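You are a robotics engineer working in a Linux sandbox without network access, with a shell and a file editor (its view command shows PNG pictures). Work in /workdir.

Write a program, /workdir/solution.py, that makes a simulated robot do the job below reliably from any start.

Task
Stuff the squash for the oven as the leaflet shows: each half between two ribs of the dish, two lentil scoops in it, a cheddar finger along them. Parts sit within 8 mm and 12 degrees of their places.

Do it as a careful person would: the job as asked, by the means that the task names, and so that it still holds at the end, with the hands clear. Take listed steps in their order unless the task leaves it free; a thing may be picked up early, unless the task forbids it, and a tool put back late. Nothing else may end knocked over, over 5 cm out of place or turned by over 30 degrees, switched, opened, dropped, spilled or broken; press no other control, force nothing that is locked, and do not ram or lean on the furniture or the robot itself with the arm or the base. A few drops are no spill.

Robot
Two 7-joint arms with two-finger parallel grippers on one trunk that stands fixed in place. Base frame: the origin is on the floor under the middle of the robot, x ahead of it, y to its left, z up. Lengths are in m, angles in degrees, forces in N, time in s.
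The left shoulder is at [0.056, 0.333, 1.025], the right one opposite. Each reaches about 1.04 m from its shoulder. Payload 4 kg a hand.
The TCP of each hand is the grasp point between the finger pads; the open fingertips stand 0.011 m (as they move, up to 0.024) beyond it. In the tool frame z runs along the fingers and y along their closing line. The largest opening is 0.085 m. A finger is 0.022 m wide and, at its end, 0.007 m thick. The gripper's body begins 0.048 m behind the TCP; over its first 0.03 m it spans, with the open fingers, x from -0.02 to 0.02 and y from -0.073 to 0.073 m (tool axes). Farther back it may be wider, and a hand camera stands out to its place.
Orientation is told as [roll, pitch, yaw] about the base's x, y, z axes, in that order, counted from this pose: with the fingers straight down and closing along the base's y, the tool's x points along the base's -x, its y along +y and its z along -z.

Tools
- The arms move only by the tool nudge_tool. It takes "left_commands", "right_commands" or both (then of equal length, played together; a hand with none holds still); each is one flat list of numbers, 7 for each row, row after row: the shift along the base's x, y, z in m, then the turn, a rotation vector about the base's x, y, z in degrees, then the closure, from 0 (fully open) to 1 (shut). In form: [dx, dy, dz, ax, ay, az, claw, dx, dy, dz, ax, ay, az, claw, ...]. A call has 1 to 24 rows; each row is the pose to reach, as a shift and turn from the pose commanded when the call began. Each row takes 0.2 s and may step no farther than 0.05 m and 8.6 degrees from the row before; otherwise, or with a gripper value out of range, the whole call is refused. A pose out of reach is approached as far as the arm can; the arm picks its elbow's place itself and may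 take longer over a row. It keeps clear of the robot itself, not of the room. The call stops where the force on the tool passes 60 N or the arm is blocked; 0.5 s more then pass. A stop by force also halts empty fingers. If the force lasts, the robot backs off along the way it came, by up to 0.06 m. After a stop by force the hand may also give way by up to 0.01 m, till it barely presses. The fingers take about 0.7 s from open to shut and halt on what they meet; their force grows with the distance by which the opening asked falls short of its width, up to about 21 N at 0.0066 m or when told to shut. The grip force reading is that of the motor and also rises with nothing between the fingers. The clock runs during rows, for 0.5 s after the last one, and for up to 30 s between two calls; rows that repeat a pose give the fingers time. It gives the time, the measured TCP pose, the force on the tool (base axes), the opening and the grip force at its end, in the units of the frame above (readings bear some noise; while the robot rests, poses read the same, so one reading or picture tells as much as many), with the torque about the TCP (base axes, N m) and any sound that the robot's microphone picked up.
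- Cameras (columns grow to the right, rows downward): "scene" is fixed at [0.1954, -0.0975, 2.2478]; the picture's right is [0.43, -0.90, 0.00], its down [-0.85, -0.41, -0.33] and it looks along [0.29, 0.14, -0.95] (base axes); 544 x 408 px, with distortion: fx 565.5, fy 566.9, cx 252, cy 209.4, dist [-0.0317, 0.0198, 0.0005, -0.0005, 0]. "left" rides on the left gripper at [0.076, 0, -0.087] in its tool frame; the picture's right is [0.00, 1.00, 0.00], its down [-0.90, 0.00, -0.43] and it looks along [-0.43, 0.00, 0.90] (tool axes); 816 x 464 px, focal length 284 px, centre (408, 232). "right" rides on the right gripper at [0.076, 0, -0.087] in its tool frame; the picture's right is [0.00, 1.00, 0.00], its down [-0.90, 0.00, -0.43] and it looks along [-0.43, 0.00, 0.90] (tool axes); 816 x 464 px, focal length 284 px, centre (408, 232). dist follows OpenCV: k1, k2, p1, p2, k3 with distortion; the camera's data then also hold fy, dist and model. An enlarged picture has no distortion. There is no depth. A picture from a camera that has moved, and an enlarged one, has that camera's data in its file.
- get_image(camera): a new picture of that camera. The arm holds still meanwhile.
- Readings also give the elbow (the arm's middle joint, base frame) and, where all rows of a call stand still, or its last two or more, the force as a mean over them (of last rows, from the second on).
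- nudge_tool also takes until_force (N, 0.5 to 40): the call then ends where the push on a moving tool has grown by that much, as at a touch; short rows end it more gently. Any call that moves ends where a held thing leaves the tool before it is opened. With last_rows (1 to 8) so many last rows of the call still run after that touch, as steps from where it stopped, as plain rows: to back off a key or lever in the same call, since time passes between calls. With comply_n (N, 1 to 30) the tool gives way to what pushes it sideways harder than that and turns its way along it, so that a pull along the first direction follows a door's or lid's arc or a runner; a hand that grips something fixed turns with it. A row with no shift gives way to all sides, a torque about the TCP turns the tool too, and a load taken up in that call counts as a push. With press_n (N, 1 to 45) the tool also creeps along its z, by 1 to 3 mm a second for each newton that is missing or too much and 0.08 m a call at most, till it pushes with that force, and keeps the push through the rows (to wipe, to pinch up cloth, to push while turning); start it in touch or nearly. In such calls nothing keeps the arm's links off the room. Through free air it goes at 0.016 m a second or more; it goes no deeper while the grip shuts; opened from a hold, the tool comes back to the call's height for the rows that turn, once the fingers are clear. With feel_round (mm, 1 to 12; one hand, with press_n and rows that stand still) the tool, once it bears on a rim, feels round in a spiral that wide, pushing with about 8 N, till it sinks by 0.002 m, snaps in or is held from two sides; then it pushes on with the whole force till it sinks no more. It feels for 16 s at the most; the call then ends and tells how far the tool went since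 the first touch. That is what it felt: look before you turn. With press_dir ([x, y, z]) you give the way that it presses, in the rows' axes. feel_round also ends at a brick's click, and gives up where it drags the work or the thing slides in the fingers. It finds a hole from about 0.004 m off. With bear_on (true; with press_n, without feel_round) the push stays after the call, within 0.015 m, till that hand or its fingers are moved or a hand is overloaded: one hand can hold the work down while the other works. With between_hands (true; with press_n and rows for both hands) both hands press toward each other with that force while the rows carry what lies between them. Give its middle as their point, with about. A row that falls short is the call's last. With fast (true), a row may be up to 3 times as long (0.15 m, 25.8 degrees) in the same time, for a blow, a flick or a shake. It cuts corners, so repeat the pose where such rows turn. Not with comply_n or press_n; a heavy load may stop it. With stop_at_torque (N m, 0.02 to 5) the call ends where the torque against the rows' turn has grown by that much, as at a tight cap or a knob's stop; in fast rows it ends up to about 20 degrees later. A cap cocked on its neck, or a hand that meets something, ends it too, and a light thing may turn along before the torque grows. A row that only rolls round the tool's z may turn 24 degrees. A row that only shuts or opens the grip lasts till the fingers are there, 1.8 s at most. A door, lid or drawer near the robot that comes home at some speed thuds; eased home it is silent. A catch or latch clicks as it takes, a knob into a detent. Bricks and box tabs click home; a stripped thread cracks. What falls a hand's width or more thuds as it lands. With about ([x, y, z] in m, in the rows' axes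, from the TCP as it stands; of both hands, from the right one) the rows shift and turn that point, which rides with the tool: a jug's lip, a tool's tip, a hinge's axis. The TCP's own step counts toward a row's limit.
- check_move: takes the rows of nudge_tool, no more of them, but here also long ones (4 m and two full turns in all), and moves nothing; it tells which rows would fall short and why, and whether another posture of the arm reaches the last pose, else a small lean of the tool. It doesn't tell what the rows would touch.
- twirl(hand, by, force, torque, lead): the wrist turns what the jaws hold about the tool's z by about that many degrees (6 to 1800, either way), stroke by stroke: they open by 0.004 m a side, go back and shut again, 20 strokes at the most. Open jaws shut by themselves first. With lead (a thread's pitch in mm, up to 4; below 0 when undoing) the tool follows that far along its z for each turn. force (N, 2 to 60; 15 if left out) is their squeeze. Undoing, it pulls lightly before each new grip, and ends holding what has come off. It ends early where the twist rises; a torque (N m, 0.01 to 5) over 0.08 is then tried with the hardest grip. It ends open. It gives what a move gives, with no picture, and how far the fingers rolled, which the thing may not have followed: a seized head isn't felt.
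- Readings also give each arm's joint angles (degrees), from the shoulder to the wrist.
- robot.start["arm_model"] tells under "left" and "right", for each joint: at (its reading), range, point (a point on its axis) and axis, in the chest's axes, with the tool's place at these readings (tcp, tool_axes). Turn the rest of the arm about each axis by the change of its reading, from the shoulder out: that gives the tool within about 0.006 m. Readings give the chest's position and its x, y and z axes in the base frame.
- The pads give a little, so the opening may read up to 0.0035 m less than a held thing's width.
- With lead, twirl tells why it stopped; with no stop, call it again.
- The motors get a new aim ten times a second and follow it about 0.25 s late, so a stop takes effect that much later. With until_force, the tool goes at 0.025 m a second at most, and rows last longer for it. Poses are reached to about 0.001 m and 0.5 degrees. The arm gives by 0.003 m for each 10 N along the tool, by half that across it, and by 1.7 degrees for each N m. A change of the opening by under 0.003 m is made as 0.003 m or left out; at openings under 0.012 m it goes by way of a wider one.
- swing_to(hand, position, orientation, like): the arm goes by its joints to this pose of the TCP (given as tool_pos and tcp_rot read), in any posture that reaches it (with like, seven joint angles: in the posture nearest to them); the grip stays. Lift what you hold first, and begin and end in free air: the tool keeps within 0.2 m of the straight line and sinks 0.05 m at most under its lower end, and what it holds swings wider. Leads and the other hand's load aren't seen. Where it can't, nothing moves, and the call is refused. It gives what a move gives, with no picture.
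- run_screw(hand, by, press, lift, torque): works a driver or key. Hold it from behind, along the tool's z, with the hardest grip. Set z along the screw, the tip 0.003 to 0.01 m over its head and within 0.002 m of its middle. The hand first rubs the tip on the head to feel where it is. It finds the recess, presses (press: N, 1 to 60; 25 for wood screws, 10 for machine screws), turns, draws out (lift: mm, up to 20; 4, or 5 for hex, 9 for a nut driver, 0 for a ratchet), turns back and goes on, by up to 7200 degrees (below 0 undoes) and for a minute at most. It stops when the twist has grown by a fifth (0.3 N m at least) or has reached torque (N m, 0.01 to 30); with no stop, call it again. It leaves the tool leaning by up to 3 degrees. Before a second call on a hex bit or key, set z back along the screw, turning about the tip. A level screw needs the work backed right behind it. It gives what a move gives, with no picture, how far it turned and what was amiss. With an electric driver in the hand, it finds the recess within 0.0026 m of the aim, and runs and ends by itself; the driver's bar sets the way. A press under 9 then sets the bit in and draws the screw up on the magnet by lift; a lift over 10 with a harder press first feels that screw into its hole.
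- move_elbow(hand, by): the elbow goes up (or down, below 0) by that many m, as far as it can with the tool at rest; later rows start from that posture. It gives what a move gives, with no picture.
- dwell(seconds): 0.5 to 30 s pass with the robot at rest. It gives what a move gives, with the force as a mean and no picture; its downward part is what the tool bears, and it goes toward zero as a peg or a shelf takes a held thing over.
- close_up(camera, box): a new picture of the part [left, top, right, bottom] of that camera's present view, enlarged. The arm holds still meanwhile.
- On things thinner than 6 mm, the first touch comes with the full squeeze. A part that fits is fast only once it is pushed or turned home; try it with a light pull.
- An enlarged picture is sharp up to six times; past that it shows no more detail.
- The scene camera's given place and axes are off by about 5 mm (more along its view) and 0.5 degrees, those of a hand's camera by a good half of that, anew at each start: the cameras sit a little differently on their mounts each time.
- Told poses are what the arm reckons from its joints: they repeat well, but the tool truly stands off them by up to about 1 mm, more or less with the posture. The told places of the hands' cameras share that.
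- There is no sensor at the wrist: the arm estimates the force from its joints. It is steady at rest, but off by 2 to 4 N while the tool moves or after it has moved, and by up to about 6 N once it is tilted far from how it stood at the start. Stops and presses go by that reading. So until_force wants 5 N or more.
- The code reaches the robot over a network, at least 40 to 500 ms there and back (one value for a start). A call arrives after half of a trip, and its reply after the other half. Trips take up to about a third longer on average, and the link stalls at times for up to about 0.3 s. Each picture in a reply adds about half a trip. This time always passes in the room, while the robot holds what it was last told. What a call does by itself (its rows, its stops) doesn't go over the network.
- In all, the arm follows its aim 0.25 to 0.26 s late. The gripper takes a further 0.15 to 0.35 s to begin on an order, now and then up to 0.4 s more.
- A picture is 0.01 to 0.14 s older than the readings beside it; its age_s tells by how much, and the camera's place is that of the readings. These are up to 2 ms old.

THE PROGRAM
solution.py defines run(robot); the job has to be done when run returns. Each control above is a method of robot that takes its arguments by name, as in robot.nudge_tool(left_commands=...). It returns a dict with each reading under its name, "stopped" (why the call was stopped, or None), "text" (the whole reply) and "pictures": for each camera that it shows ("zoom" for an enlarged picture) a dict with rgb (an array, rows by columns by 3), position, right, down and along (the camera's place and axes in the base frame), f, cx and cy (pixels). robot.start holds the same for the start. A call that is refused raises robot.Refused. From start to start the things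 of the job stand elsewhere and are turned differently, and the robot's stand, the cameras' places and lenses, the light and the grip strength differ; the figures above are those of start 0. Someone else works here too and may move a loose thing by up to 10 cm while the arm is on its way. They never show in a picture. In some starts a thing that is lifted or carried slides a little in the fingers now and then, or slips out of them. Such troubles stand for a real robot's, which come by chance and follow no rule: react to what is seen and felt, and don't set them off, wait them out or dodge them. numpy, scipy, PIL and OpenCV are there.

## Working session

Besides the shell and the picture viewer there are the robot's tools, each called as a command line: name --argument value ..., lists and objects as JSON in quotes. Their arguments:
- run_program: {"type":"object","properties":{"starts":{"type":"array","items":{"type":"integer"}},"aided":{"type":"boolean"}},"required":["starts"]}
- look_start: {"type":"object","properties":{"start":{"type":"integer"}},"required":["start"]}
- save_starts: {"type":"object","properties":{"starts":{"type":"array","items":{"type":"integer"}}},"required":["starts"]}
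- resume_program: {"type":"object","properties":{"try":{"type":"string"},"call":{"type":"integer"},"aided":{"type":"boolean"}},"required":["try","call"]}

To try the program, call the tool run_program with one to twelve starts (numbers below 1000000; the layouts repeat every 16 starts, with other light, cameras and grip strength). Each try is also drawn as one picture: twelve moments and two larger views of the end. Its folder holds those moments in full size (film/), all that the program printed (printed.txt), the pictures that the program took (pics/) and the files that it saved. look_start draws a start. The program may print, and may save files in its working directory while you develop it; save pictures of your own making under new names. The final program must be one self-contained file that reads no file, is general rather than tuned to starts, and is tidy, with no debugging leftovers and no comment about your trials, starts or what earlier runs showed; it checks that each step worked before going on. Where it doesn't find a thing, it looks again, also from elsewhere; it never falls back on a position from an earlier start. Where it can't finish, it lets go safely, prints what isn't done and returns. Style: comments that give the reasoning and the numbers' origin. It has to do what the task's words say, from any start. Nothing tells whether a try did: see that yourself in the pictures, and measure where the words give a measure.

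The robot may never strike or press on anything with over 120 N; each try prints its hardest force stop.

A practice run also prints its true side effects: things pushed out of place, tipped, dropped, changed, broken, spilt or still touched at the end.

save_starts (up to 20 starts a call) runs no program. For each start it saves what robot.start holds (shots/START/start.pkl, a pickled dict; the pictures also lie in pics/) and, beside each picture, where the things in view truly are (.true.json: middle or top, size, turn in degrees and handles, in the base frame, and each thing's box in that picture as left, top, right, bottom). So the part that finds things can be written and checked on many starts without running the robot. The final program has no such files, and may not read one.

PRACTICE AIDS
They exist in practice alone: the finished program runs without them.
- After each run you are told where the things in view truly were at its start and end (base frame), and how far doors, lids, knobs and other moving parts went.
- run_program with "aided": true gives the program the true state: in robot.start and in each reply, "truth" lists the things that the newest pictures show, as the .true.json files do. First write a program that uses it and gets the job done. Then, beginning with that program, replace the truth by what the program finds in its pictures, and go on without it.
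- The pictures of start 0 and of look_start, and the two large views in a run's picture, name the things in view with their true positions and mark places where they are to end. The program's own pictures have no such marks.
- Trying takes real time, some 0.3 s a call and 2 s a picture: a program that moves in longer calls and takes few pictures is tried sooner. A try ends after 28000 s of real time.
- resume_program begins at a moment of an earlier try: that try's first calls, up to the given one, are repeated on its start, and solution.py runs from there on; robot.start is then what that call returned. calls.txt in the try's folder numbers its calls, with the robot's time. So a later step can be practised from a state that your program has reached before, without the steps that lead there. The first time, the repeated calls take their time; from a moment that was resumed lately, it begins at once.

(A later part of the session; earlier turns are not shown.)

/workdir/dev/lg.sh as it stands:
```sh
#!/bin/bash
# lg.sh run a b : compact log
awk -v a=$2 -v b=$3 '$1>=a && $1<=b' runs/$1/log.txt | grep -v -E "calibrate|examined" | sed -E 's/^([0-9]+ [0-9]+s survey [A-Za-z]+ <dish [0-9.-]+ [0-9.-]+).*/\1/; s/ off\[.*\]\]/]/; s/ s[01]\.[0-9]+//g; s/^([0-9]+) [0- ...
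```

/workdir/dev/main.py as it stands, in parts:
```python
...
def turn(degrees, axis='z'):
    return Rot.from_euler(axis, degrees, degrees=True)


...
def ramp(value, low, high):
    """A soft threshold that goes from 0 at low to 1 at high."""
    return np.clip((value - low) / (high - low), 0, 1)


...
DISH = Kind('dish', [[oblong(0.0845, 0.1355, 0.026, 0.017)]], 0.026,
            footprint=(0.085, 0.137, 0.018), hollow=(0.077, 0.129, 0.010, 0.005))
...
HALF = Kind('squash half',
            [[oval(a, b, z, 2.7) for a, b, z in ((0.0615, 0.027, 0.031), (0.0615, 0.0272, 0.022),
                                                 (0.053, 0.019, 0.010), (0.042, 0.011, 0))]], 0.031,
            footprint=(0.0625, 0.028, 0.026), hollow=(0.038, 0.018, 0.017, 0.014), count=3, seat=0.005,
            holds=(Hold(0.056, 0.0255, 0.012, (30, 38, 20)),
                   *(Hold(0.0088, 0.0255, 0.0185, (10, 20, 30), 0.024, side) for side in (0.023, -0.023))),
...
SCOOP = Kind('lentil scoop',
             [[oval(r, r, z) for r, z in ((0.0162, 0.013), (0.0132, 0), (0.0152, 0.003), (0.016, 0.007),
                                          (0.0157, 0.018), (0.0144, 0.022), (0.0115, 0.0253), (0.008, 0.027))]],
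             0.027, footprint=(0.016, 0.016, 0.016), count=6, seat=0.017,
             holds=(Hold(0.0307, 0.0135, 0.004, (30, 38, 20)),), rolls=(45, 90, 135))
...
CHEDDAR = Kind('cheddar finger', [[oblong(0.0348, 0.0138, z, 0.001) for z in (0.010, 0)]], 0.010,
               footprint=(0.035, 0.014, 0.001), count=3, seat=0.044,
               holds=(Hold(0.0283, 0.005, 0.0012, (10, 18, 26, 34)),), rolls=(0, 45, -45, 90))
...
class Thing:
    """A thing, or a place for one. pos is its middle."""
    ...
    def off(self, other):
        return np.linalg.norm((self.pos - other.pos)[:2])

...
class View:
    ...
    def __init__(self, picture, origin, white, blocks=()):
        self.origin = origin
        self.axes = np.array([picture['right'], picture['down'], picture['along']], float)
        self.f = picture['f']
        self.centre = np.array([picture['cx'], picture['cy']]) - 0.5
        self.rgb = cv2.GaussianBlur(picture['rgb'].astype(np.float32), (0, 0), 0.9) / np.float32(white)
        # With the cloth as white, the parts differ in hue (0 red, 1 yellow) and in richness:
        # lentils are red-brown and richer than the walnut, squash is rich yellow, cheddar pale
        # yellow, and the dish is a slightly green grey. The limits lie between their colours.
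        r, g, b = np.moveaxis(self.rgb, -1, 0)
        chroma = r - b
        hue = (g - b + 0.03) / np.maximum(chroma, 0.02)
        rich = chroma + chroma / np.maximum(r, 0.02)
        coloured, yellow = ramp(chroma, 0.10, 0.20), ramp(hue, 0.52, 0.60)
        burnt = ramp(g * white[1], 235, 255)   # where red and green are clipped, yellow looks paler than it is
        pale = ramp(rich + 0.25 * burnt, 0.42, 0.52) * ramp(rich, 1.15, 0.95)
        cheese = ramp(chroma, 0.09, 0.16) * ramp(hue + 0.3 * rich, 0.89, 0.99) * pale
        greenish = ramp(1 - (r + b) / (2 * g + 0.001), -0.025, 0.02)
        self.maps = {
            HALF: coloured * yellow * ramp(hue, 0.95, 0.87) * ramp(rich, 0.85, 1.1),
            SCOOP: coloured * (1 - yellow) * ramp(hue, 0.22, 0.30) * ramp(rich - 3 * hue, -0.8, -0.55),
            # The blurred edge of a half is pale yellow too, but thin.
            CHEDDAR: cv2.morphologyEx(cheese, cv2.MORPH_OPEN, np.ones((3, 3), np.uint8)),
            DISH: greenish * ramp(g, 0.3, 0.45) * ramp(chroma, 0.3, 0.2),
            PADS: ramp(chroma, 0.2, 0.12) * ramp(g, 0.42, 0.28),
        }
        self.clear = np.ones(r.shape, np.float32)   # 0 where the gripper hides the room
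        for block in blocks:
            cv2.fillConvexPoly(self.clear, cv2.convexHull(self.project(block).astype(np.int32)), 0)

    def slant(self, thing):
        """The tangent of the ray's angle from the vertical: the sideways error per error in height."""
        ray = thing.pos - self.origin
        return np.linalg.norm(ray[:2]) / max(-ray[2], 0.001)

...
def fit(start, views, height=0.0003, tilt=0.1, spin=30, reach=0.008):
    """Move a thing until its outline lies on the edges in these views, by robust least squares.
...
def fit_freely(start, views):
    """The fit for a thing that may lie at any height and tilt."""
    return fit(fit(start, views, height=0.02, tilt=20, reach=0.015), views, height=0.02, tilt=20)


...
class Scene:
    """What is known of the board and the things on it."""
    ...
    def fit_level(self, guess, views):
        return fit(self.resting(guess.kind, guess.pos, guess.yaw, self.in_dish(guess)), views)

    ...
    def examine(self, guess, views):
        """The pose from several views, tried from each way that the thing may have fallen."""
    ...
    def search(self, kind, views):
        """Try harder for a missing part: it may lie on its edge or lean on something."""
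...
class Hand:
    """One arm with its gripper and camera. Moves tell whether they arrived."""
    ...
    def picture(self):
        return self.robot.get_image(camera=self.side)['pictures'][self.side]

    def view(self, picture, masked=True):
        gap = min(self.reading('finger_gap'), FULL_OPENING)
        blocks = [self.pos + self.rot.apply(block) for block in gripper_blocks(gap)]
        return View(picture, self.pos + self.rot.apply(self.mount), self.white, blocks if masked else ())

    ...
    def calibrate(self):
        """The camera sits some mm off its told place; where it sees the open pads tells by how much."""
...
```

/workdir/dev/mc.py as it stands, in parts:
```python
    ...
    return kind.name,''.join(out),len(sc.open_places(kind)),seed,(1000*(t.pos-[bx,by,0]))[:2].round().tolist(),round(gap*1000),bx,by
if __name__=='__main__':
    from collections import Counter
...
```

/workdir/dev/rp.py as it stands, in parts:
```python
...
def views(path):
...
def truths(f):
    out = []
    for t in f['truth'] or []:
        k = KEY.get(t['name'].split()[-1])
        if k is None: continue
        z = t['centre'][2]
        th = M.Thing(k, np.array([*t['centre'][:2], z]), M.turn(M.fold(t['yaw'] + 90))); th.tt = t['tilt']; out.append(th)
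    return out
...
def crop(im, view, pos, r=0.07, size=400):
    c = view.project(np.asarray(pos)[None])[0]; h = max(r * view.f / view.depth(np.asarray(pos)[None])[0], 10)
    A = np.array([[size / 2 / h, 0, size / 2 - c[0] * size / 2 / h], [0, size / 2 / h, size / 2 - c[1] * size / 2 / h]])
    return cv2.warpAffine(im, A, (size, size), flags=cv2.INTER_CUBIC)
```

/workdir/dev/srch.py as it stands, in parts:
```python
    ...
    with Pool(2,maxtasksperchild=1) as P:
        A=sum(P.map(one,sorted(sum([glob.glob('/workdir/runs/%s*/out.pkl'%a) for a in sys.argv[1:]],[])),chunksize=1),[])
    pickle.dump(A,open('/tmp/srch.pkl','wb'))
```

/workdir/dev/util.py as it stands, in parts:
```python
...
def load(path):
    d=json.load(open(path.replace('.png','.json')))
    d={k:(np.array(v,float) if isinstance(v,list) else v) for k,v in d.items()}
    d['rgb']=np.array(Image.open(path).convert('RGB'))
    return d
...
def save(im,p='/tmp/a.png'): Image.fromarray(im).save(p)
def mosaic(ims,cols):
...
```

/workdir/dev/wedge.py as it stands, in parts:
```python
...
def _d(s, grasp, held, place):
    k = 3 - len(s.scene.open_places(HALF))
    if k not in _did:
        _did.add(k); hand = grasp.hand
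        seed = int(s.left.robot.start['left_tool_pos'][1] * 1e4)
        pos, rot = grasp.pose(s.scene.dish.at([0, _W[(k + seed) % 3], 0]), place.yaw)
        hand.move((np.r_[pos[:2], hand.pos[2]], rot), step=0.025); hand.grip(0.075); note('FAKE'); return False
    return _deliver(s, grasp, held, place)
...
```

run_program --starts '[1075,1080,80,81,82,83]' --aided true

```text
start 1075: the program ran to its end; ended at 440 s after 270 calls; force stops 0; side effects: none; picture: runs/035_start1075/film.png
truly, at the start (base frame, m): hollow squash half middle [0.612, 0.355, 0.775], turned -90.0 degrees; lentil stuffing scoop middle [0.647, -0.195, 0.773], turned -90.0 degrees; lentil stuffing scoop middle [0.572, -0.195, 0.773], turned -90.0 degrees; cheddar finger middle [0.485, 0.319, 0.765], turned -4.0 degrees; hollow squash half middle [0.612, 0.272, 0.775], turned -90.0 degrees; lentil stuffing scoop middle [0.647, -0.265, 0.773], turned -90.0 degrees; lentil stuffing scoop middle [0.572, -0.265, 0.773], turned -90.0 degrees; cheddar finger middle [0.49, 0.22, 0.765], turned -38.0 degrees; hollow squash half middle [0.612, 0.189, 0.775], turned -90.0 degrees; lentil stuffing scoop middle [0.647, -0.335, 0.773], turned -90.0 degrees; lentil stuffing scoop middle [0.561, -0.326, 0.773], turned 115.0 degrees; cheddar finger middle [0.5, -0.278, 0.765], turned 167.0 degrees; ribbed oven dish middle [0.594, 0.0, 0.773], turned -90.0 degrees; walnut carving board middle [0.572, 0.0, 0.755], turned -90.0 degrees; squash leaflet middle [0.826, -0.194, 0.883], turned -93.0 degrees; dinner fork middle [0.805, 0.167, 0.772], turned 19.0 degrees
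truly, at the end (base frame, m): hollow squash half middle [0.592, 0.081, 0.78], turned -90.0 degrees; lentil stuffing scoop middle [0.61, 0.082, 0.79], turned -90.0 degrees; lentil stuffing scoop middle [0.574, 0.081, 0.79], turned -90.0 degrees; cheddar finger middle [0.592, 0.081, 0.809], turned 90.0 degrees; hollow squash half middle [0.593, 0.001, 0.78], turned -90.0 degrees; lentil stuffing scoop middle [0.611, 0.003, 0.79], turned -90.0 degrees; lentil stuffing scoop middle [0.575, 0.001, 0.79], turned -91.0 degrees; cheddar finger middle [0.595, 0.001, 0.809], turned -90.0 degrees; hollow squash half middle [0.592, -0.082, 0.78], turned -90.0 degrees; lentil stuffing scoop middle [0.574, -0.081, 0.79], turned -90.0 degrees; lentil stuffing scoop middle [0.61, -0.083, 0.79], turned 113.0 degrees; cheddar finger middle [0.593, -0.082, 0.809], turned 90.0 degrees; cream side plate middle [0.598, 0.543, 0.76], turned 0.0 degrees
All three halves are stuffed.
calls 270 troubles 1 drops 0 max tilt 0

start 1080: the program ran to its end; ended at 653 s after 351 calls; force stops 0; side effects: none; picture: runs/035_start1080/film.png
truly, at the start (base frame, m): hollow squash half middle [0.662, 0.405, 0.775], turned -90.0 degrees; lentil stuffing scoop middle [0.697, -0.145, 0.773], turned -90.0 degrees; lentil stuffing scoop middle [0.622, -0.145, 0.773], turned -90.0 degrees; cheddar finger middle [0.537, 0.359, 0.765], turned 56.0 degrees; hollow squash half middle [0.662, 0.322, 0.775], turned -90.0 degrees; lentil stuffing scoop middle [0.684, -0.215, 0.773], turned -159.0 degrees; lentil stuffing scoop middle [0.622, -0.215, 0.773], turned -90.0 degrees; cheddar finger middle [0.552, 0.26, 0.765], turned 0.0 degrees; hollow squash half middle [0.662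, 0.239, 0.775], turned -90.0 degrees; lentil stuffing scoop middle [0.697, -0.285, 0.773], turned -90.0 degrees; lentil stuffing scoop middle [0.622, -0.285, 0.773], turned -90.0 degrees; cheddar finger middle [0.552, -0.215, 0.765], turned 0.0 degrees; walnut carving board middle [0.622, 0.05, 0.755], turned -90.0 degrees; ribbed oven dish middle [0.644, 0.05, 0.773], turned -90.0 degrees
truly, at the end (base frame, m): hollow squash half middle [0.643, 0.133, 0.78], turned -90.0 degrees; lentil stuffing scoop middle [0.625, 0.133, 0.79], turned -91.0 degrees; lentil stuffing scoop middle [0.662, 0.132, 0.79], turned -85.0 degrees; cheddar finger middle [0.644, 0.133, 0.809], turned 88.0 degrees; hollow squash half middle [0.644, 0.051, 0.78], turned -90.0 degrees; lentil stuffing scoop middle [0.625, 0.05, 0.79], turned -162.0 degrees; lentil stuffing scoop middle [0.66, 0.049, 0.79], turned -97.0 degrees; cheddar finger middle [0.646, 0.052, 0.809], turned 90.0 degrees; hollow squash half middle [0.643, -0.031, 0.78], turned -90.0 degrees; lentil stuffing scoop middle [0.661, -0.033, 0.79], turned -91.0 degrees; lentil stuffing scoop middle [0.626, -0.031, 0.79], turned -74.0 degrees; cheddar finger middle [0.645, -0.032, 0.809], turned -90.0 degrees; cream side plate middle [0.649, 0.607, 0.76], turned -22.0 degrees
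All three halves are stuffed.
calls 351 troubles 1 drops 0 max tilt 0

start 80: the program ran to its end; ended at 403 s after 245 calls; force stops 0; side effects: none; picture: runs/035_start80/film.png
truly, at the start (base frame, m): hollow squash half middle [0.712, 0.455, 0.775], turned -90.0 degrees; lentil stuffing scoop middle [0.747, -0.095, 0.773], turned -90.0 degrees; lentil stuffing scoop middle [0.68, -0.077, 0.773], turned -76.0 degrees; cheddar finger middle [0.602, 0.425, 0.765], turned 0.0 degrees; hollow squash half middle [0.712, 0.372, 0.775], turned -90.0 degrees; lentil stuffing scoop middle [0.756, -0.155, 0.773], turned -68.0 degrees; lentil stuffing scoop middle [0.672, -0.165, 0.773], turned -90.0 degrees; cheddar finger middle [0.602, 0.31, 0.765], turned 0.0 degrees; hollow squash half middle [0.712, 0.289, 0.775], turned -90.0 degrees; lentil stuffing scoop middle [0.747, -0.235, 0.773], turned -90.0 degrees; lentil stuffing scoop middle [0.672, -0.235, 0.773], turned -90.0 degrees; cheddar finger middle [0.602, -0.165, 0.765], turned 0.0 degrees; walnut carving board middle [0.672, 0.1, 0.755], turned -90.0 degrees; ribbed oven dish middle [0.694, 0.1, 0.773], turned -90.0 degrees
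truly, at the end (base frame, m): hollow squash half middle [0.693, 0.182, 0.78], turned -90.0 degrees; lentil stuffing scoop middle [0.675, 0.182, 0.79], turned -91.0 degrees; lentil stuffing scoop middle [0.716, 0.182, 0.79], turned -73.0 degrees; cheddar finger middle [0.694, 0.183, 0.809], turned 90.0 degrees; hollow squash half middle [0.693, 0.1, 0.78], turned -90.0 degrees; lentil stuffing scoop middle [0.71, 0.101, 0.79], turned -71.0 degrees; lentil stuffing scoop middle [0.675, 0.1, 0.79], turned -90.0 degrees; cheddar finger middle [0.693, 0.1, 0.809], turned 90.0 degrees; hollow squash half middle [0.693, 0.016, 0.78], turned -91.0 degrees; lentil stuffing scoop middle [0.712, 0.016, 0.79], turned -91.0 degrees; lentil stuffing scoop middle [0.675, 0.017, 0.79], turned -91.0 degrees; cheddar finger middle [0.695, 0.017, 0.809], turned -91.0 degrees; cream side plate middle [0.76, 0.658, 0.76], turned -8.0 degrees
All three halves are stuffed.
calls 245 troubles 0 drops 0 max tilt 0

start 81: the program ran to its end; ended at 566 s after 290 calls; force stops 0; side effects: none; picture: runs/035_start81/film.png
truly, at the start (base frame, m): hollow squash half middle [0.712, 0.255, 0.775], turned -90.0 degrees; lentil stuffing scoop middle [0.747, -0.295, 0.773], turned -90.0 degrees; lentil stuffing scoop middle [0.66, -0.308, 0.773], turned 34.0 degrees; cheddar finger middle [0.602, 0.225, 0.765], turned 0.0 degrees; hollow squash half middle [0.712, 0.172, 0.775], turned -90.0 degrees; lentil stuffing scoop middle [0.754, -0.346, 0.773], turned 129.0 degrees; lentil stuffing scoop middle [0.672, -0.365, 0.773], turned -90.0 degrees; cheddar finger middle [0.589, 0.104, 0.765], turned -114.0 degrees; hollow squash half middle [0.712, 0.089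, 0.775], turned -90.0 degrees; lentil stuffing scoop middle [0.735, -0.429, 0.773], turned -157.0 degrees; lentil stuffing scoop middle [0.672, -0.435, 0.773], turned -90.0 degrees; cheddar finger middle [0.602, -0.365, 0.765], turned 0.0 degrees; walnut carving board middle [0.672, -0.1, 0.755], turned -90.0 degrees; ribbed oven dish middle [0.694, -0.1, 0.773], turned -90.0 degrees
truly, at the end (base frame, m): hollow squash half middle [0.693, -0.019, 0.78], turned -90.0 degrees; lentil stuffing scoop middle [0.705, -0.019, 0.79], turned -55.0 degrees; lentil stuffing scoop middle [0.672, -0.018, 0.79], turned 38.0 degrees; cheddar finger middle [0.694, -0.02, 0.809], turned 91.0 degrees; hollow squash half middle [0.693, -0.101, 0.78], turned -90.0 degrees; lentil stuffing scoop middle [0.709, -0.1, 0.79], turned 131.0 degrees; lentil stuffing scoop middle [0.674, -0.101, 0.79], turned -90.0 degrees; cheddar finger middle [0.693, -0.101, 0.809], turned -89.0 degrees; hollow squash half middle [0.693, -0.183, 0.78], turned -90.0 degrees; lentil stuffing scoop middle [0.71, -0.185, 0.79], turned -161.0 degrees; lentil stuffing scoop middle [0.674, -0.183, 0.79], turned -93.0 degrees; cheddar finger middle [0.694, -0.183, 0.809], turned -90.0 degrees; cream side plate middle [0.708, 0.46, 0.76], turned -17.0 degrees
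All three halves are stuffed.
calls 290 troubles 2 drops 0 max tilt 0

start 82: the program ran to its end; ended at 423 s after 246 calls; force stops 0; side effects: none; picture: runs/035_start82/film.png
truly, at the start (base frame, m): hollow squash half middle [0.662, 0.355, 0.775], turned -90.0 degrees; lentil stuffing scoop middle [0.703, -0.214, 0.773], turned 85.0 degrees; lentil stuffing scoop middle [0.622, -0.195, 0.773], turned -90.0 degrees; cheddar finger middle [0.552, 0.325, 0.765], turned 0.0 degrees; hollow squash half middle [0.662, 0.272, 0.775], turned -90.0 degrees; lentil stuffing scoop middle [0.697, -0.265, 0.773], turned -90.0 degrees; lentil stuffing scoop middle [0.622, -0.265, 0.773], turned -90.0 degrees; cheddar finger middle [0.552, 0.21, 0.765], turned 0.0 degrees; hollow squash half middle [0.662, 0.189, 0.775], turned -90.0 degrees; lentil stuffing scoop middle [0.697, -0.335, 0.773], turned -90.0 degrees; lentil stuffing scoop middle [0.622, -0.335, 0.773], turned -90.0 degrees; cheddar finger middle [0.552, -0.265, 0.765], turned 0.0 degrees; ribbed oven dish middle [0.644, 0.0, 0.773], turned -90.0 degrees; walnut carving board middle [0.622, 0.0, 0.755], turned -90.0 degrees; squash leaflet middle [0.864, -0.166, 0.883], turned -90.0 degrees
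truly, at the end (base frame, m): hollow squash half middle [0.643, 0.081, 0.78], turned -90.0 degrees; lentil stuffing scoop middle [0.624, 0.082, 0.79], turned 47.0 degrees; lentil stuffing scoop middle [0.659, 0.08, 0.79], turned -91.0 degrees; cheddar finger middle [0.644, 0.082, 0.809], turned 90.0 degrees; hollow squash half middle [0.643, 0.0, 0.78], turned -90.0 degrees; lentil stuffing scoop middle [0.661, 0.002, 0.79], turned -90.0 degrees; lentil stuffing scoop middle [0.624, 0.0, 0.79], turned -91.0 degrees; cheddar finger middle [0.644, 0.0, 0.809], turned 90.0 degrees; hollow squash half middle [0.644, -0.083, 0.78], turned -90.0 degrees; lentil stuffing scoop middle [0.661, -0.082, 0.79], turned -90.0 degrees; lentil stuffing scoop middle [0.625, -0.082, 0.79], turned -90.0 degrees; cheddar finger middle [0.645, -0.083, 0.809], turned -91.0 degrees; cream side plate middle [0.657, 0.55, 0.76], turned 4.0 degrees
All three halves are stuffed.
calls 246 troubles 0 drops 0 max tilt 0

start 83: the program ran to its end; ended at 475 s after 248 calls; force stops 0; side effects: none; picture: runs/035_start83/film.png
truly, at the start (base frame, m): hollow squash half middle [0.612, 0.355, 0.775], turned -90.0 degrees; lentil stuffing scoop middle [0.647, -0.195, 0.773], turned -90.0 degrees; lentil stuffing scoop middle [0.572, -0.195, 0.773], turned -90.0 degrees; cheddar finger middle [0.485, 0.319, 0.765], turned -4.0 degrees; hollow squash half middle [0.612, 0.272, 0.775], turned -90.0 degrees; lentil stuffing scoop middle [0.647, -0.265, 0.773], turned -90.0 degrees; lentil stuffing scoop middle [0.572, -0.265, 0.773], turned -90.0 degrees; cheddar finger middle [0.49, 0.22, 0.765], turned -38.0 degrees; hollow squash half middle [0.612, 0.189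, 0.775], turned -90.0 degrees; lentil stuffing scoop middle [0.647, -0.335, 0.773], turned -90.0 degrees; lentil stuffing scoop middle [0.561, -0.326, 0.773], turned 115.0 degrees; cheddar finger middle [0.5, -0.278, 0.765], turned 167.0 degrees; ribbed oven dish middle [0.594, 0.0, 0.773], turned -90.0 degrees; walnut carving board middle [0.572, 0.0, 0.755], turned -90.0 degrees
truly, at the end (base frame, m): hollow squash half middle [0.593, 0.081, 0.78], turned -90.0 degrees; lentil stuffing scoop middle [0.61, 0.083, 0.79], turned -90.0 degrees; lentil stuffing scoop middle [0.575, 0.081, 0.79], turned -89.0 degrees; cheddar finger middle [0.594, 0.081, 0.809], turned 90.0 degrees; hollow squash half middle [0.593, -0.001, 0.78], turned -90.0 degrees; lentil stuffing scoop middle [0.613, 0.0, 0.79], turned -87.0 degrees; lentil stuffing scoop middle [0.575, -0.001, 0.79], turned -90.0 degrees; cheddar finger middle [0.594, -0.001, 0.809], turned -90.0 degrees; hollow squash half middle [0.593, -0.082, 0.78], turned -90.0 degrees; lentil stuffing scoop middle [0.574, -0.082, 0.79], turned -90.0 degrees; lentil stuffing scoop middle [0.609, -0.083, 0.79], turned 114.0 degrees; cheddar finger middle [0.594, -0.081, 0.809], turned 89.0 degrees; cream side plate middle [0.598, 0.543, 0.76], turned 0.0 degrees
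All three halves are stuffed.
calls 248 troubles 0 drops 0 max tilt 0
```

```bash
cd /workdir && for r in 1075 1080 81; do echo == $r; dev/lg.sh 035_start$r 0 400 140 | grep -v -E "grip |done|plan \[.* direct|inspect.*m(1.00|0.9[5-9])"; done; cat dev/hop.py
```

```text
== 1075
16 survey False <dish 595.1 1.4
76 survey False <dish 594.0 0.7
180 survey False <dish 595.0 1.1
224 stopped left stopped in row 13 (left hand): the held thing left the tool; -1.1 1.3 -0.7 [33.3, -75.6, -0.3] [32.4, 36.5, 22.8, 97.1, -24
224 NODELIVER
238 survey False <dish 593.6 0.5
268 survey False <dish 593.7 0.4
== 1080
6 SWING
17 survey False <dish 644.7 52.1
77 survey False <dish 643.7 51.3
174 survey False <dish 644.5 49.3
199 SWING
207 survey False <dish 644.8 49.2
250 inspect <finge 536.9 359.5 765.1 y-33.6 t0 m0.91 err -0.1 0.5 0.1 0.4>
276 survey False <dish 643.9 51.3
284 inspect <finge 644.5 132.9 808.7 y0.2 t0 m0.81 err 0.5 -1.1 -0.3 0.2>
312 survey False <dish 643.6 51.1
320 inspect <finge 644.8 132.7 808.8 y-0.0 t0 m0.82 err 0.8 -0.3 -0.2 -0.0>
349 survey False <dish 643.6 51.3
== 81
16 survey False <dish 695.1 -100.5
55 stopped left stopped in row 7 (left hand): the held thing left the tool;  -0.4 1.2 0.1 [-7.6, -111.7, 0.5] [32.6, 45.8, 11.3, 86.4, 13.2,
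55 NODELIVER
69 survey False <dish 694.8 -100.8
100 survey False <dish 694.4 -100.7
196 survey False <dish 694.2 -99.7
226 survey False <dish 694.4 -100.1
288 survey False <dish 694.5 -100.8
import pickle,glob,numpy as np,sys
rows=[]
for p in sorted(sum([glob.glob('runs/%s_*/out.pkl'%a) for a in sys.argv[1:]],[])):
    O=pickle.load(open(p,'rb'))
    for i in range(1,len(O)):
        O[i]={**{k:v for k,v in O[i-1].items() if k.startswith(('left_','right_'))},**O[i]}
    pics=[(i,r) for i,r in enumerate(O) if r.get('pictures') and r.get('truth')]
    for (i,a),(j,b) in zip(pics,pics[1:]):
        for side in ('left','right'):
            if a.get(side+'_finger_force',0)>0.8 and abs(a[side+'_finger_gap']-0.0307)<0.0015 and b[side+'_finger_force']<0.8:
                S=[np.array(x['centre']) for x in a['truth'] if 'scoop' in x['name']]
                S2=[x for x in b['truth'] if 'scoop' in x['name']]
                H=[np.array(x['centre']) for x in a['truth'] if 'hollow' in x['name']]
                s=min(S,key=lambda s:np.linalg.norm(s-a[side+'_tool_pos']))
                if s[2]<0.795 or not H: continue
                h=min(H,key=lambda h:np.linalg.norm((h-s)[:2]))
                if abs(h[1]-s[1])>0.005: continue
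                t=min(S2,key=lambda x:np.linalg.norm((np.array(x['centre'])-s)[:2]))
                others=[o for o in S if o is not s and abs(o[1]-h[1])<0.01 and abs(o[0]-h[0])<0.04]
                push=[0,0]
                if others:
                    o=others[0]; o2=min((np.array(x['centre']) for x in S2),key=lambda x:np.linalg.norm(x-o)); push=1000*(o2-o)[:2]
                last=[r for r in O[i:j] if r.get(side+'_finger_force',0)>0.8][-1]
                dz=last[side+'_tool_pos'][2]-a[side+'_tool_pos'][2]
                rows.append((len(others),*(1000*(s-h)[:2]),1000*(s[2]+dz-0.79),*(1000*(np.array(t['centre'])-s)[:2]),*push,t['tilt'],a[side+'_tcp_rot'][1],p.split('/')[1],i))
    del O
pickle.dump(rows,open('/tmp/hop.pkl','wb'))
A=np.array([r[:10] for r in rows])
np.set_printoptions(suppress=True,linewidth=150)
for n in (0,1):
    B=A[A[:,0]==n]; print('others',n,len(B))
    for k,name in enumerate(['x','y','drop','hopx','hopy','pushx','pushy','tilt','pitch'],1): print('  ',name,np.percentile(B[:,k],[0,5,25,50,75,95,100]).round(1))
for r in rows:
    if np.hypot(r[4],r[5])>2.5 or np.hypot(r[6],r[7])>2.5: print(np.round(r[:10],1),r[10:])
```

```bash
cd /workdir && awk '$1>=250' runs/035_start1080/log.txt | sed -E 's/<scoop[^>]*>//g; s/<half[^>]*>//g; s/ +/ /g' | cut -c1-420; python3 dev/hop.py 021 024 030 034 035 2>&1 | tail -50
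```

```text
250 480s inspect <finge 536.9 359.5 765.1 y-33.6 t0 m0.91 s1.00 err -0.1 0.5 0.1 0.4>
250 480s plan [left h-34 l10>10 w28.3 o42 direct off[-4.6, 0.0, 21.5]]
254 488s grip 0.0283 0.0256 0.0275 7.2
254 488s picked <finge 537.3 359.0 765.6 y-33.8 t0 m0.99 s1.00 err 0.3 0.0 0.6 0.2>
263 501s done <finge 644.1 134.3 809.5 y0.4 t0 m0.94 s1.00 err 0.1 0.3 0.5 0.4>
276 523s examined <finge 644.6 133.7 811.8 y0.4 t24 m0.81 s1.00 err 0.6 -0.3 2.8 0.4>
276 523s survey False <dish 643.9 51.3 773.6 y0.0 t0 m1.00 s0.96 err -0.1 1.3 0.6 0.0> <finge 644.7 -31.9 809.0 y-0.3 t0 m0.97 s1.00 err -0.3 0.1 -0.0 -0.3> <finge 646.1 51.6 808.6 y-0.2 t0 m0.80 s1.00 err 0.1 -0.4 -0.4 -0.2> <finge 644.6 133.7 811.8 y0.4 t24 m0.81 s1.00 err 0.6 -0.3 2.8 0.4>
284 535s inspect <finge 644.5 132.9 808.7 y0.2 t0 m0.81 s0.91 err 0.5 -1.1 -0.3 0.2>
284 535s plan [left h0 l10>10 w28.3 o42 direct off[-4.9, -0.0, 21.8]]
290 551s grip 0.0283 0.0256 0.0282 8.9
290 551s picked <finge 644.4 134.0 808.7 y0.3 t0 m1.00 s1.00 err 0.4 -0.0 -0.3 0.3>
299 561s done <finge 643.7 133.8 809.5 y0.3 t0 m0.90 s1.00 err -0.3 0.8 0.5 0.3>
312 583s examined <finge 645.1 133.1 811.4 y-0.1 t24 m0.82 s1.00 err 1.1 0.1 2.4 -0.1>
312 583s survey False <dish 643.6 51.1 773.6 y-0.0 t0 m1.00 s0.94 err -0.4 1.1 0.6 -0.0> <finge 644.8 -32.0 809.4 y-0.4 t0 m0.99 s1.00 err -0.2 -0.0 0.4 -0.4> <finge 646.2 51.3 808.8 y-0.1 t0 m0.85 s1.00 err 0.2 -0.7 -0.2 -0.1> <finge 645.1 133.1 811.4 y-0.1 t24 m0.82 s1.00 err 1.1 0.1 2.4 -0.1>
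320 595s inspect <finge 644.8 132.7 808.8 y-0.0 t0 m0.82 s0.91 err 0.8 -0.3 -0.2 -0.0>
320 595s plan [left h-0 l10>10 w28.3 o42 direct off[-4.9, -0.0, 21.8]]
326 610s grip 0.0283 0.0256 0.0282 6.2
326 610s picked <finge 644.5 133.2 808.7 y0.1 t0 m1.00 s1.00 err 0.5 0.2 -0.3 0.1>
336 622s done <finge 644.0 134.2 809.5 y-1.2 t0 m0.74 s1.00 err -0.0 1.2 0.5 0.8>
349 645s survey False <dish 643.6 51.3 773.6 y0.0 t0 m1.00 s0.94 err -0.4 1.3 0.6 0.0> <finge 644.7 -32.0 809.1 y-0.3 t0 m1.00 s1.00 err -0.3 -0.0 0.1 -0.3> <finge 646.2 51.5 808.7 y-0.1 t0 m0.77 s1.00 err 0.2 -0.5 -0.3 -0.1> <finge 644.7 132.7 809.3 y-1.7 t0 m0.72 s1.00 err 0.7 -0.3 0.3 0.3>
others 0 110
   x [-18.  17.  17.  18.  18.  18.  19.]
   y [-1. -1.  0.  0.  0.  1.  1.]
   drop [ 9.  15.  16.  16.1 17.  17.7 18.9]
   hopx [-8.  -3.6 -1.   0.   0.   2.   6. ]
   hopy [-3. -2. -1.  0.  1.  2.  3.]
   pushx [0. 0. 0. 0. 0. 0. 0.]
   pushy [0. 0. 0. 0. 0. 0. 0.]
   tilt [0. 0. 0. 0. 0. 0. 0.]
   pitch [29.7 29.8 29.9 30.1 30.2 30.3 30.4]
others 1 108
   x [-19.  -19.  -18.2 -18.  -18.  -17.   17. ]
   y [-1. -1.  0.  0.  0.  1.  1.]
   drop [15. 16. 16. 17. 17. 18. 18.]
   hopx [-2. -1.  0.  0.  0.  0.  3.]
   hopy [-2. -1.  0.  0.  0.  1.  1.]
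   pushx [0. 0. 0. 0. 0. 0. 0.]
   pushy [0. 0. 0. 0. 0. 0. 0.]
   tilt [0. 0. 0. 0. 0. 0. 0.]
   pitch [29.7 29.7 29.9 30.1 30.2 30.3 30.3]
[  1.  -19.    0.   16.4   3.    1.    0.    0.    0.   29.9] ('021_start49', 128)
[ 0.  18.   0.  16.  -3.  -3.   0.   0.   0.  30.2] ('021_start49', 174)
[  0.  -18.    0.   17.   -4.    1.    0.    0.    0.   30.1] ('021_start51', 149)
[ 0.  17.   0.  18.  -4.   0.   0.   0.   0.  30.2] ('024_start61', 149)
[ 0.  18.   0.  17.   4.   0.   0.   0.   0.  30.2] ('024_start62', 89)
[ 0.  18.   0.  16.5  3.   1.   0.   0.   0.  29.7] ('024_start62', 119)
[ 0.  18.  -1.  15.4 -4.  -1.   0.   0.   0.  30.2] ('024_start73', 149)
[ 0.  18.   1.  17.3 -1.  -3.   0.   0.   0.  30.1] ('024_start75', 87)
[ 0.  18.   0.  15.8 -2.  -2.   0.   0.   0.  30.1] ('024_start75', 118)
[ 0.  19.  -1.  16.1 -8.   0.   0.   0.   0.  30.1] ('030_start1033', 150)
[ 0.  18.   0.  17.2 -4.  -2.   0.   0.   0.  29.7] ('030_start1066', 149)
[ 0.  18.   0.  16.  -3.   1.   0.   0.   0.  30.2] ('030_start1067', 89)
[ 0.  17.   0.  16.9  6.   0.   0.   0.   0.  30.1] ('030_start1080', 88)
[ 0.  18.   0.  18.  -3.   2.   0.   0.   0.  29.9] ('030_start1091', 88)
[ 0.  17.  -1.  16.  -3.   3.   0.   0.   0.  29.8] ('030_start1091', 148)
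[ 0.  17.   0.  15.9 -3.   0.   0.   0.   0.  29.9] ('030_start1096', 157)
[ 0.  18.   0.  15.6 -3.  -2.   0.   0.   0.  30.1] ('034_start77', 118)
[ 0. 17. -1. 16.  2.  2.  0.  0.  0. 30.] ('034_start78', 485)
[ 0.  18.  -1.  16.4  0.   3.   0.   0.   0.  29.7] ('035_start1075', 117)
[ 0.  17.   1.  17.   2.  -2.   0.   0.   0.  30.4] ('035_start1080', 89)
[ 0.  17.   1.  16.   6.  -1.   0.   0.   0.  30.1] ('035_start80', 88)
[ 0.  17.   0.  16.4 -6.   0.   0.   0.   0.  29.9] ('035_start81', 111)
```

```bash
cd /workdir && python3 - <<'EOF'
import sys; sys.path.insert(0,'/workdir/dev')
from rp import *
ims=[]
V=[f for f in views('/workdir/runs/035_start1080/out.pkl') if f['n'] in (263,272,274,276,336)]
print([f['n'] for f in V])
for f in V:
    v=f['mk'](); m=(np.dstack([v.maps[SCOOP],v.maps[HALF],v.maps[CHEDDAR]])*255).astype(np.uint8)
    p=[0.644,0.132,0.81]
    ims+=[crop(f['pic']['rgb'],v,p,0.075,320),crop(m,v,p,0.075,320)]
save(mosaic(ims,4))
EOF
```

```text
[263, 272, 274, 276, 336]
```

View /tmp/a.png

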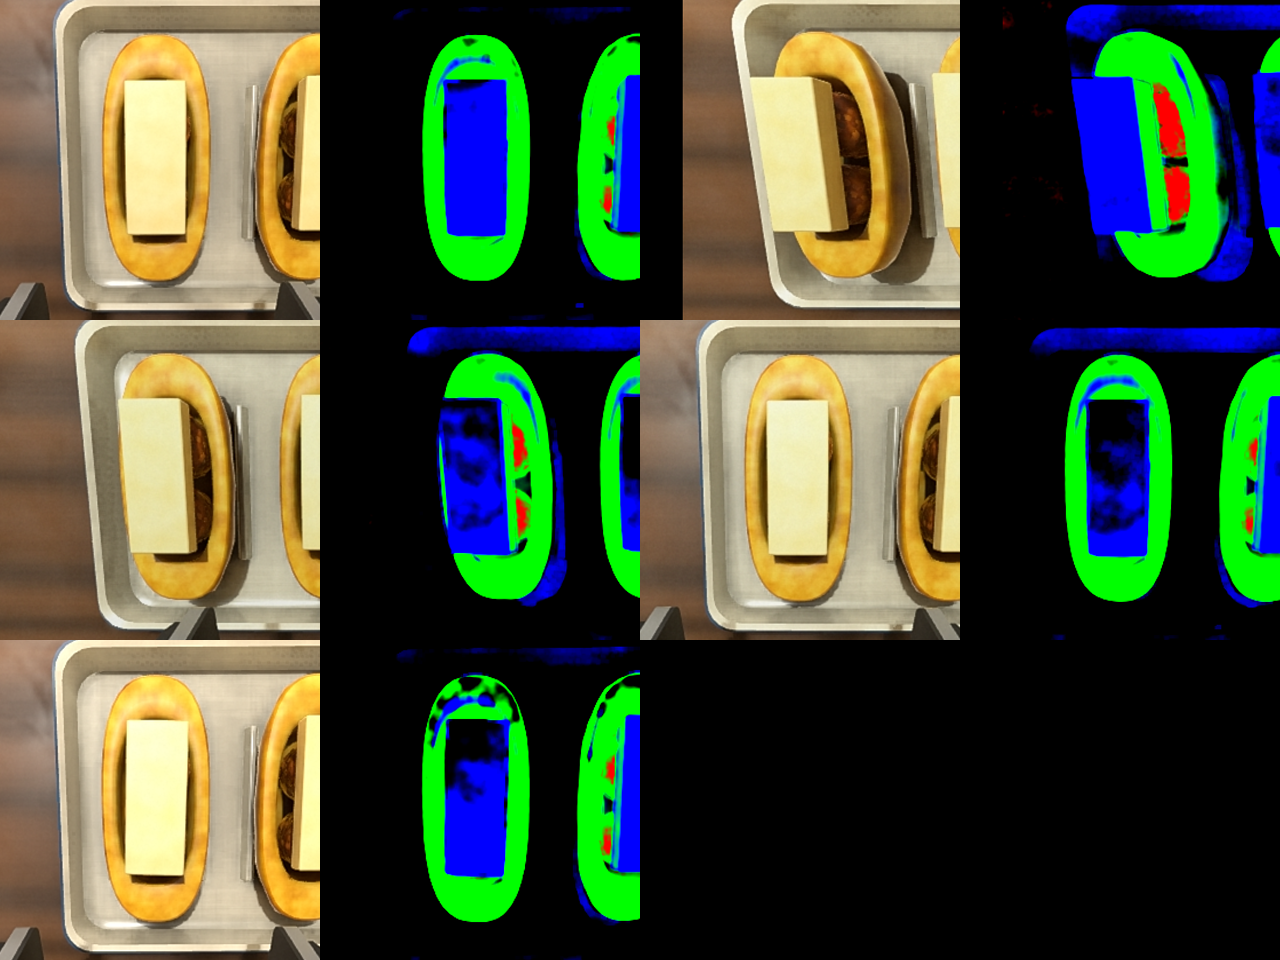

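```bash
cd /workdir && cat > dev/glare.py <<'EOF'
"""cheddar map variants: level-fit matches, and examine() on the last three slot views"""
import sys,glob,pickle,types,numpy as np
from multiprocessing import Pool
SRC=open('/workdir/dev/main.py').read()
a=SRC.index("        burnt = "); b=SRC.index("        cheese = ")
VAR={'now':SRC[a:b],
 'g1':"        pale = ramp(rich + 0.25 * ramp(g, 0.9, 1.2), 0.42, 0.52) * ramp(rich, 1.15, 0.95)\n",
 'g2':"        pale = ramp(rich + 0.25 * ramp(g, 0.85, 1.1), 0.42, 0.52) * ramp(rich, 1.15, 0.95)\n",
 'g3':"        pale = ramp(rich + 0.25 * ramp(g, 0.85, 1.1), 0.42, 0.52) * ramp(rich + 0.25 * ramp(g, 0.85, 1.1), 1.2, 1.0)\n",
 'g4':"        pale = ramp(rich + 0.3 * ramp(g, 0.7, 1.15), 0.48, 0.58) * ramp(rich + 0.3 * ramp(g, 0.7, 1.15), 1.25, 1.05)\n"}
def one(path):
    O=pickle.load(open(path,'rb')); res={}
    for name,code in VAR.items():
        m=types.ModuleType('sol'); sys.modules['sol']=m; exec(SRC[:a]+code+SRC[b:],m.__dict__)
        class R: start=O[0]
        H={s:m.Hand(R,s) for s in('left','right')}; cal=set(); rows=[]; last=[]
        for n,r in enumerate(O):
            if 'left_tool_pos' in r:
                for h in H.values(): h.reply=r
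            if r['call']!='get_image': continue
            h=H[r['args']['camera']]; pic=r['pictures'][h.side]
            if h.side not in cal:
                h.picture=lambda: pic
                if h.calibrate(): cal.add(h.side)
            C=[t for t in r['truth'] if 'cheddar' in t['name'] and t['tilt']<2]
            if n<len(O)-110 or not C: continue
            v=h.view(pic); last=(last+[(v,C,r['truth'])])[-3:]
            for t in C:
                th=m.Thing(m.CHEDDAR,np.array(t['centre']),m.turn(t['yaw']+90))
                if v.slant(th)<0.6:
                    f=m.fit(th,[v])
                    if f.seen>0.9: rows.append((t['centre'][2]>0.8,f.match,1000*f.off(th)))
        sc=m.Scene(); d=[t for t in last[-1][2] if 'dish' in t['name']][0]; sc.dish=sc.area=m.Thing(m.DISH,np.array(d['centre']),m.turn(0)); ex=[]
        for t in {tuple(t['centre']):t for v,C,_ in last for t in C if t['centre'][2]>0.8}.values():
            th=m.Thing(m.CHEDDAR,np.array(t['centre']),m.turn(t['yaw']+90)); V=sorted([l[0] for l in last],key=lambda v:v.slant(th)); V=V[:1]+[v for v in V[1:] if v.slant(th)<0.8]
            lv=sc.fit_level(th,V); fr=max((m.fit_freely(m.replace(th,rot=th.rot*m.turn(k,'x')),V) for k in m.CHEDDAR.rolls),key=lambda t:t.snug)
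            ex.append((lv.match,fr.snug/lv.snug,fr.tilt))
        res[name]=(rows,ex)
    return path.split('/')[-2],res
if __name__=='__main__':
    with Pool(2,maxtasksperchild=1) as P: R=P.map(one,sorted(sum([glob.glob('/workdir/runs/%s*/out.pkl'%a) for a in sys.argv[1:]],[])),chunksize=1)
    np.set_printoptions(suppress=True,precision=2,linewidth=150)
    for name in VAR:
        A=np.array([x for _,r in R for x in r[name][0]]); E=np.array([x for _,r in R for x in r[name][1]])
        for k in (0,1): B=A[A[:,0]==k]; print(name,'dish' if k else 'board',len(B),'match',np.percentile(B[:,1],[0,1,5,25,50]),'err',np.percentile(B[:,2],[50,95,100]))
        print(name,'examine',len(E),'match',np.percentile(E[:,0],[0,5,25,50]),'gain',np.percentile(E[:,1],[50,90,100]),[(p,np.array(x)) for p,r in R for x in r[name][1] if x[0]<0.92 and x[1]>1.12 and x[2]>6])
EOF
OMP_NUM_THREADS=1 OPENBLAS_NUM_THREADS=1 timeout 570 python3 dev/glare.py 035 030_start10[0-6] 030_start108 030_start109
```

```text
now board 198 match [0.73 0.78 0.89 0.99 1.  ] err [0.73 1.72 2.7 ]
now dish 354 match [0.5  0.64 0.67 0.94 0.98] err [0.83 1.87 3.04]
now examine 51 match [0.72 0.81 0.89 0.95] gain [1.02 1.05 1.1 ] []
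g1 board 198 match [0.76 0.85 0.89 0.99 1.  ] err [0.73 1.72 2.7 ]
g1 dish 354 match [0.63 0.64 0.67 0.94 0.99] err [0.82 1.87 3.04]
g1 examine 51 match [0.8  0.82 0.89 0.95] gain [1.02 1.04 1.1 ] []
g2 board 198 match [0.76 0.85 0.89 0.99 1.  ] err [0.73 1.72 2.7 ]
g2 dish 354 match [0.63 0.64 0.67 0.95 0.99] err [0.83 1.87 3.04]
g2 examine 51 match [0.81 0.82 0.89 0.95] gain [1.02 1.04 1.1 ] []
g3 board 198 match [0.76 0.85 0.89 0.99 1.  ] err [0.73 1.72 2.7 ]
g3 dish 354 match [0.65 0.66 0.78 0.95 0.98] err [0.82 1.9  2.77]
g3 examine 51 match [0.81 0.86 0.93 0.95] gain [1.02 1.04 1.08] []
g4 board 198 match [0.75 0.84 0.89 0.99 1.  ] err [0.73 1.71 2.7 ]
g4 dish 354 match [0.68 0.73 0.79 0.91 0.95] err [0.84 1.89 2.84]
g4 examine 51 match [0.84 0.88 0.9  0.91] gain [1.01 1.04 1.1 ] []
```

```bash
cd /workdir && python3 - <<'EOF'
s=open('dev/main.py').read()
a=s.index("        burnt = "); b=s.index("        cheese = ")
s=s[:a]+"""        matt = rich + 0.25 * ramp(g, 0.85, 1.1)   # sheen and clipping make the brightest yellow too pale
        pale = ramp(matt, 0.42, 0.52) * ramp(matt, 1.2, 1.0)
"""+s[b:]
open('dev/main.py','w').write(s)
EOF
python3 - <<'EOF'
import sys; sys.path.insert(0,'/workdir/dev')
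from rp import *
F=views('/workdir/runs/035_start1080/out.pkl')
for ns in ((272,274,276),(308,310,312),(345,347,349)):
    V=[f for f in F if f['n'] in ns]; vs=[f['mk']() for f in V]; T=truths(V[1]); sc=Scene(); sc.dish=sc.area=next(t for t in T if t.kind is DISH)
    for t in T:
        if t.kind is CHEDDAR:
            e=sc.examine(t,vs); print(ns,t.pos,round(e.tilt),round(e.match,2),round(e.snug,2))
EOF
OMP_NUM_THREADS=1 OPENBLAS_NUM_THREADS=1 timeout 550 python3 dev/ghost.py dev/main.py 035 030_start10[0-69] 030_start108 2>&1 | tail -40
```

```text
(272, 274, 276) [0.644 0.134 0.809] 0 0.83 0.75
(272, 274, 276) [0.646 0.052 0.809] 0 0.9 0.8
(272, 274, 276) [ 0.645 -0.032  0.809] 0 0.99 0.9
(308, 310, 312) [0.644 0.133 0.809] 0 0.81 0.7
(308, 310, 312) [0.646 0.052 0.809] 0 0.89 0.81
(308, 310, 312) [ 0.645 -0.032  0.809] 0 0.99 0.93
(345, 347, 349) [0.644 0.133 0.809] 0 0.86 0.8
(345, 347, 349) [0.646 0.052 0.809] 0 0.86 0.81
(345, 347, 349) [ 0.645 -0.032  0.809] 0 0.99 0.93
030_start1010 replayed 243 of 246, 41 updates
030_start1011 204 lentil scoop [ -18. -107.    7.] t50 m0.68 s1.00 off 34
030_start1011 replayed 268 of 271, 47 updates
030_start1033 replayed 245 of 248, 41 updates
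030_start1052 replayed 194 of 341, 30 updates
030_start1062 replayed 262 of 265, 47 updates
030_start1066 178 lentil scoop [ -20. -109.    6.] t30 m0.59 s1.00 off 35
030_start1066 replayed 220 of 253, 35 updates
030_start1067 replayed 45 of 247, 5 updates
030_start1080 replayed 201 of 321, 36 updates
030_start1085 replayed 246 of 249, 41 updates
030_start1091 replayed 242 of 245, 41 updates
030_start1096 replayed 273 of 276, 47 updates
035_start1075 replayed 268 of 271, 47 updates
035_start1080 replayed 276 of 352, 47 updates
035_start80 replayed 243 of 246, 41 updates
035_start81 228 lentil scoop [-10.  65.  11.] t55 m0.69 s0.69 off 29
035_start81 replayed 288 of 291, 53 updates
035_start82 replayed 244 of 247, 41 updates
035_start83 replayed 246 of 249, 41 updates
```

```bash
cd /workdir && python3 - <<'EOF'
import ast,re,collections
s=open('dev/main.py').read(); t=ast.parse(s)
names=set()
for n in ast.walk(t):
    if isinstance(n,(ast.FunctionDef,ast.ClassDef)): names.add(n.name)
    elif isinstance(n,ast.Name) and isinstance(n.ctx,ast.Store): names.add(n.id)
    elif isinstance(n,ast.alias): names.add(n.asname or n.name)
    elif isinstance(n,ast.arg): names.add(n.arg)
print('once only:',[x for x in sorted(names) if len(re.findall(r'\b'+re.escape(x)+r'\b',s))<2])
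for f in ast.walk(t):
    if isinstance(f,ast.FunctionDef):
        st={n.id for n in ast.walk(f) if isinstance(n,ast.Name) and isinstance(n.ctx,ast.Store)}|{a.arg for a in f.args.args}
        ld={n.id for n in ast.walk(f) if isinstance(n,ast.Name) and isinstance(n.ctx,ast.Load)}
        if st-ld-{'_','self'}: print(f.name,st-ld)
print(max(map(len,s.splitlines())),len(s.splitlines()))
print([l for l in s.splitlines() if re.search(r'trial|start \d|tries|truth|debug|open\(|practice|earlier run',l)])
EOF
cp dev/main.py dev/main_v4c.py; cp dev/main.py solution.py; sed -n 236,262p solution.py
```

```text
once only: ['__post_init__', 'run']
120 1037
['        than 0.002 the gripper doesn\'t hold steady, so then it opens and tries narrower."""']
    def __init__(self, picture, origin, white, blocks=()):
        self.origin = origin
        self.axes = np.array([picture['right'], picture['down'], picture['along']], float)
        self.f = picture['f']
        self.centre = np.array([picture['cx'], picture['cy']]) - 0.5
        self.rgb = cv2.GaussianBlur(picture['rgb'].astype(np.float32), (0, 0), 0.9) / np.float32(white)
        # With the cloth as white, the parts differ in hue (0 red, 1 yellow) and in richness:
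        # lentils are red-brown and richer than the walnut, squash is rich yellow, cheddar pale
        # yellow, and the dish is a slightly green grey. The limits lie between their colours.
        r, g, b = np.moveaxis(self.rgb, -1, 0)
        chroma = r - b
        hue = (g - b + 0.03) / np.maximum(chroma, 0.02)
        rich = chroma + chroma / np.maximum(r, 0.02)
        coloured, yellow = ramp(chroma, 0.10, 0.20), ramp(hue, 0.52, 0.60)
        matt = rich + 0.25 * ramp(g, 0.85, 1.1)   # sheen and clipping make the brightest yellow too pale
        pale = ramp(matt, 0.42, 0.52) * ramp(matt, 1.2, 1.0)
        cheese = ramp(chroma, 0.09, 0.16) * ramp(hue + 0.3 * rich, 0.89, 0.99) * pale
        greenish = ramp(1 - (r + b) / (2 * g + 0.001), -0.025, 0.02)
        self.maps = {
            HALF: coloured * yellow * ramp(hue, 0.95, 0.87) * ramp(rich, 0.85, 1.1),
            SCOOP: coloured * (1 - yellow) * ramp(hue, 0.22, 0.30) * ramp(rich - 3 * hue, -0.8, -0.55),
            # The blurred edge of a half is pale yellow too, but thin.
            CHEDDAR: cv2.morphologyEx(cheese, cv2.MORPH_OPEN, np.ones((3, 3), np.uint8)),
            DISH: greenish * ramp(g, 0.3, 0.45) * ramp(chroma, 0.3, 0.2),
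            PADS: ramp(chroma, 0.2, 0.12) * ramp(g, 0.42, 0.28),
        }
        self.clear = np.ones(r.shape, np.float32)   # 0 where the gripper hides the room
```

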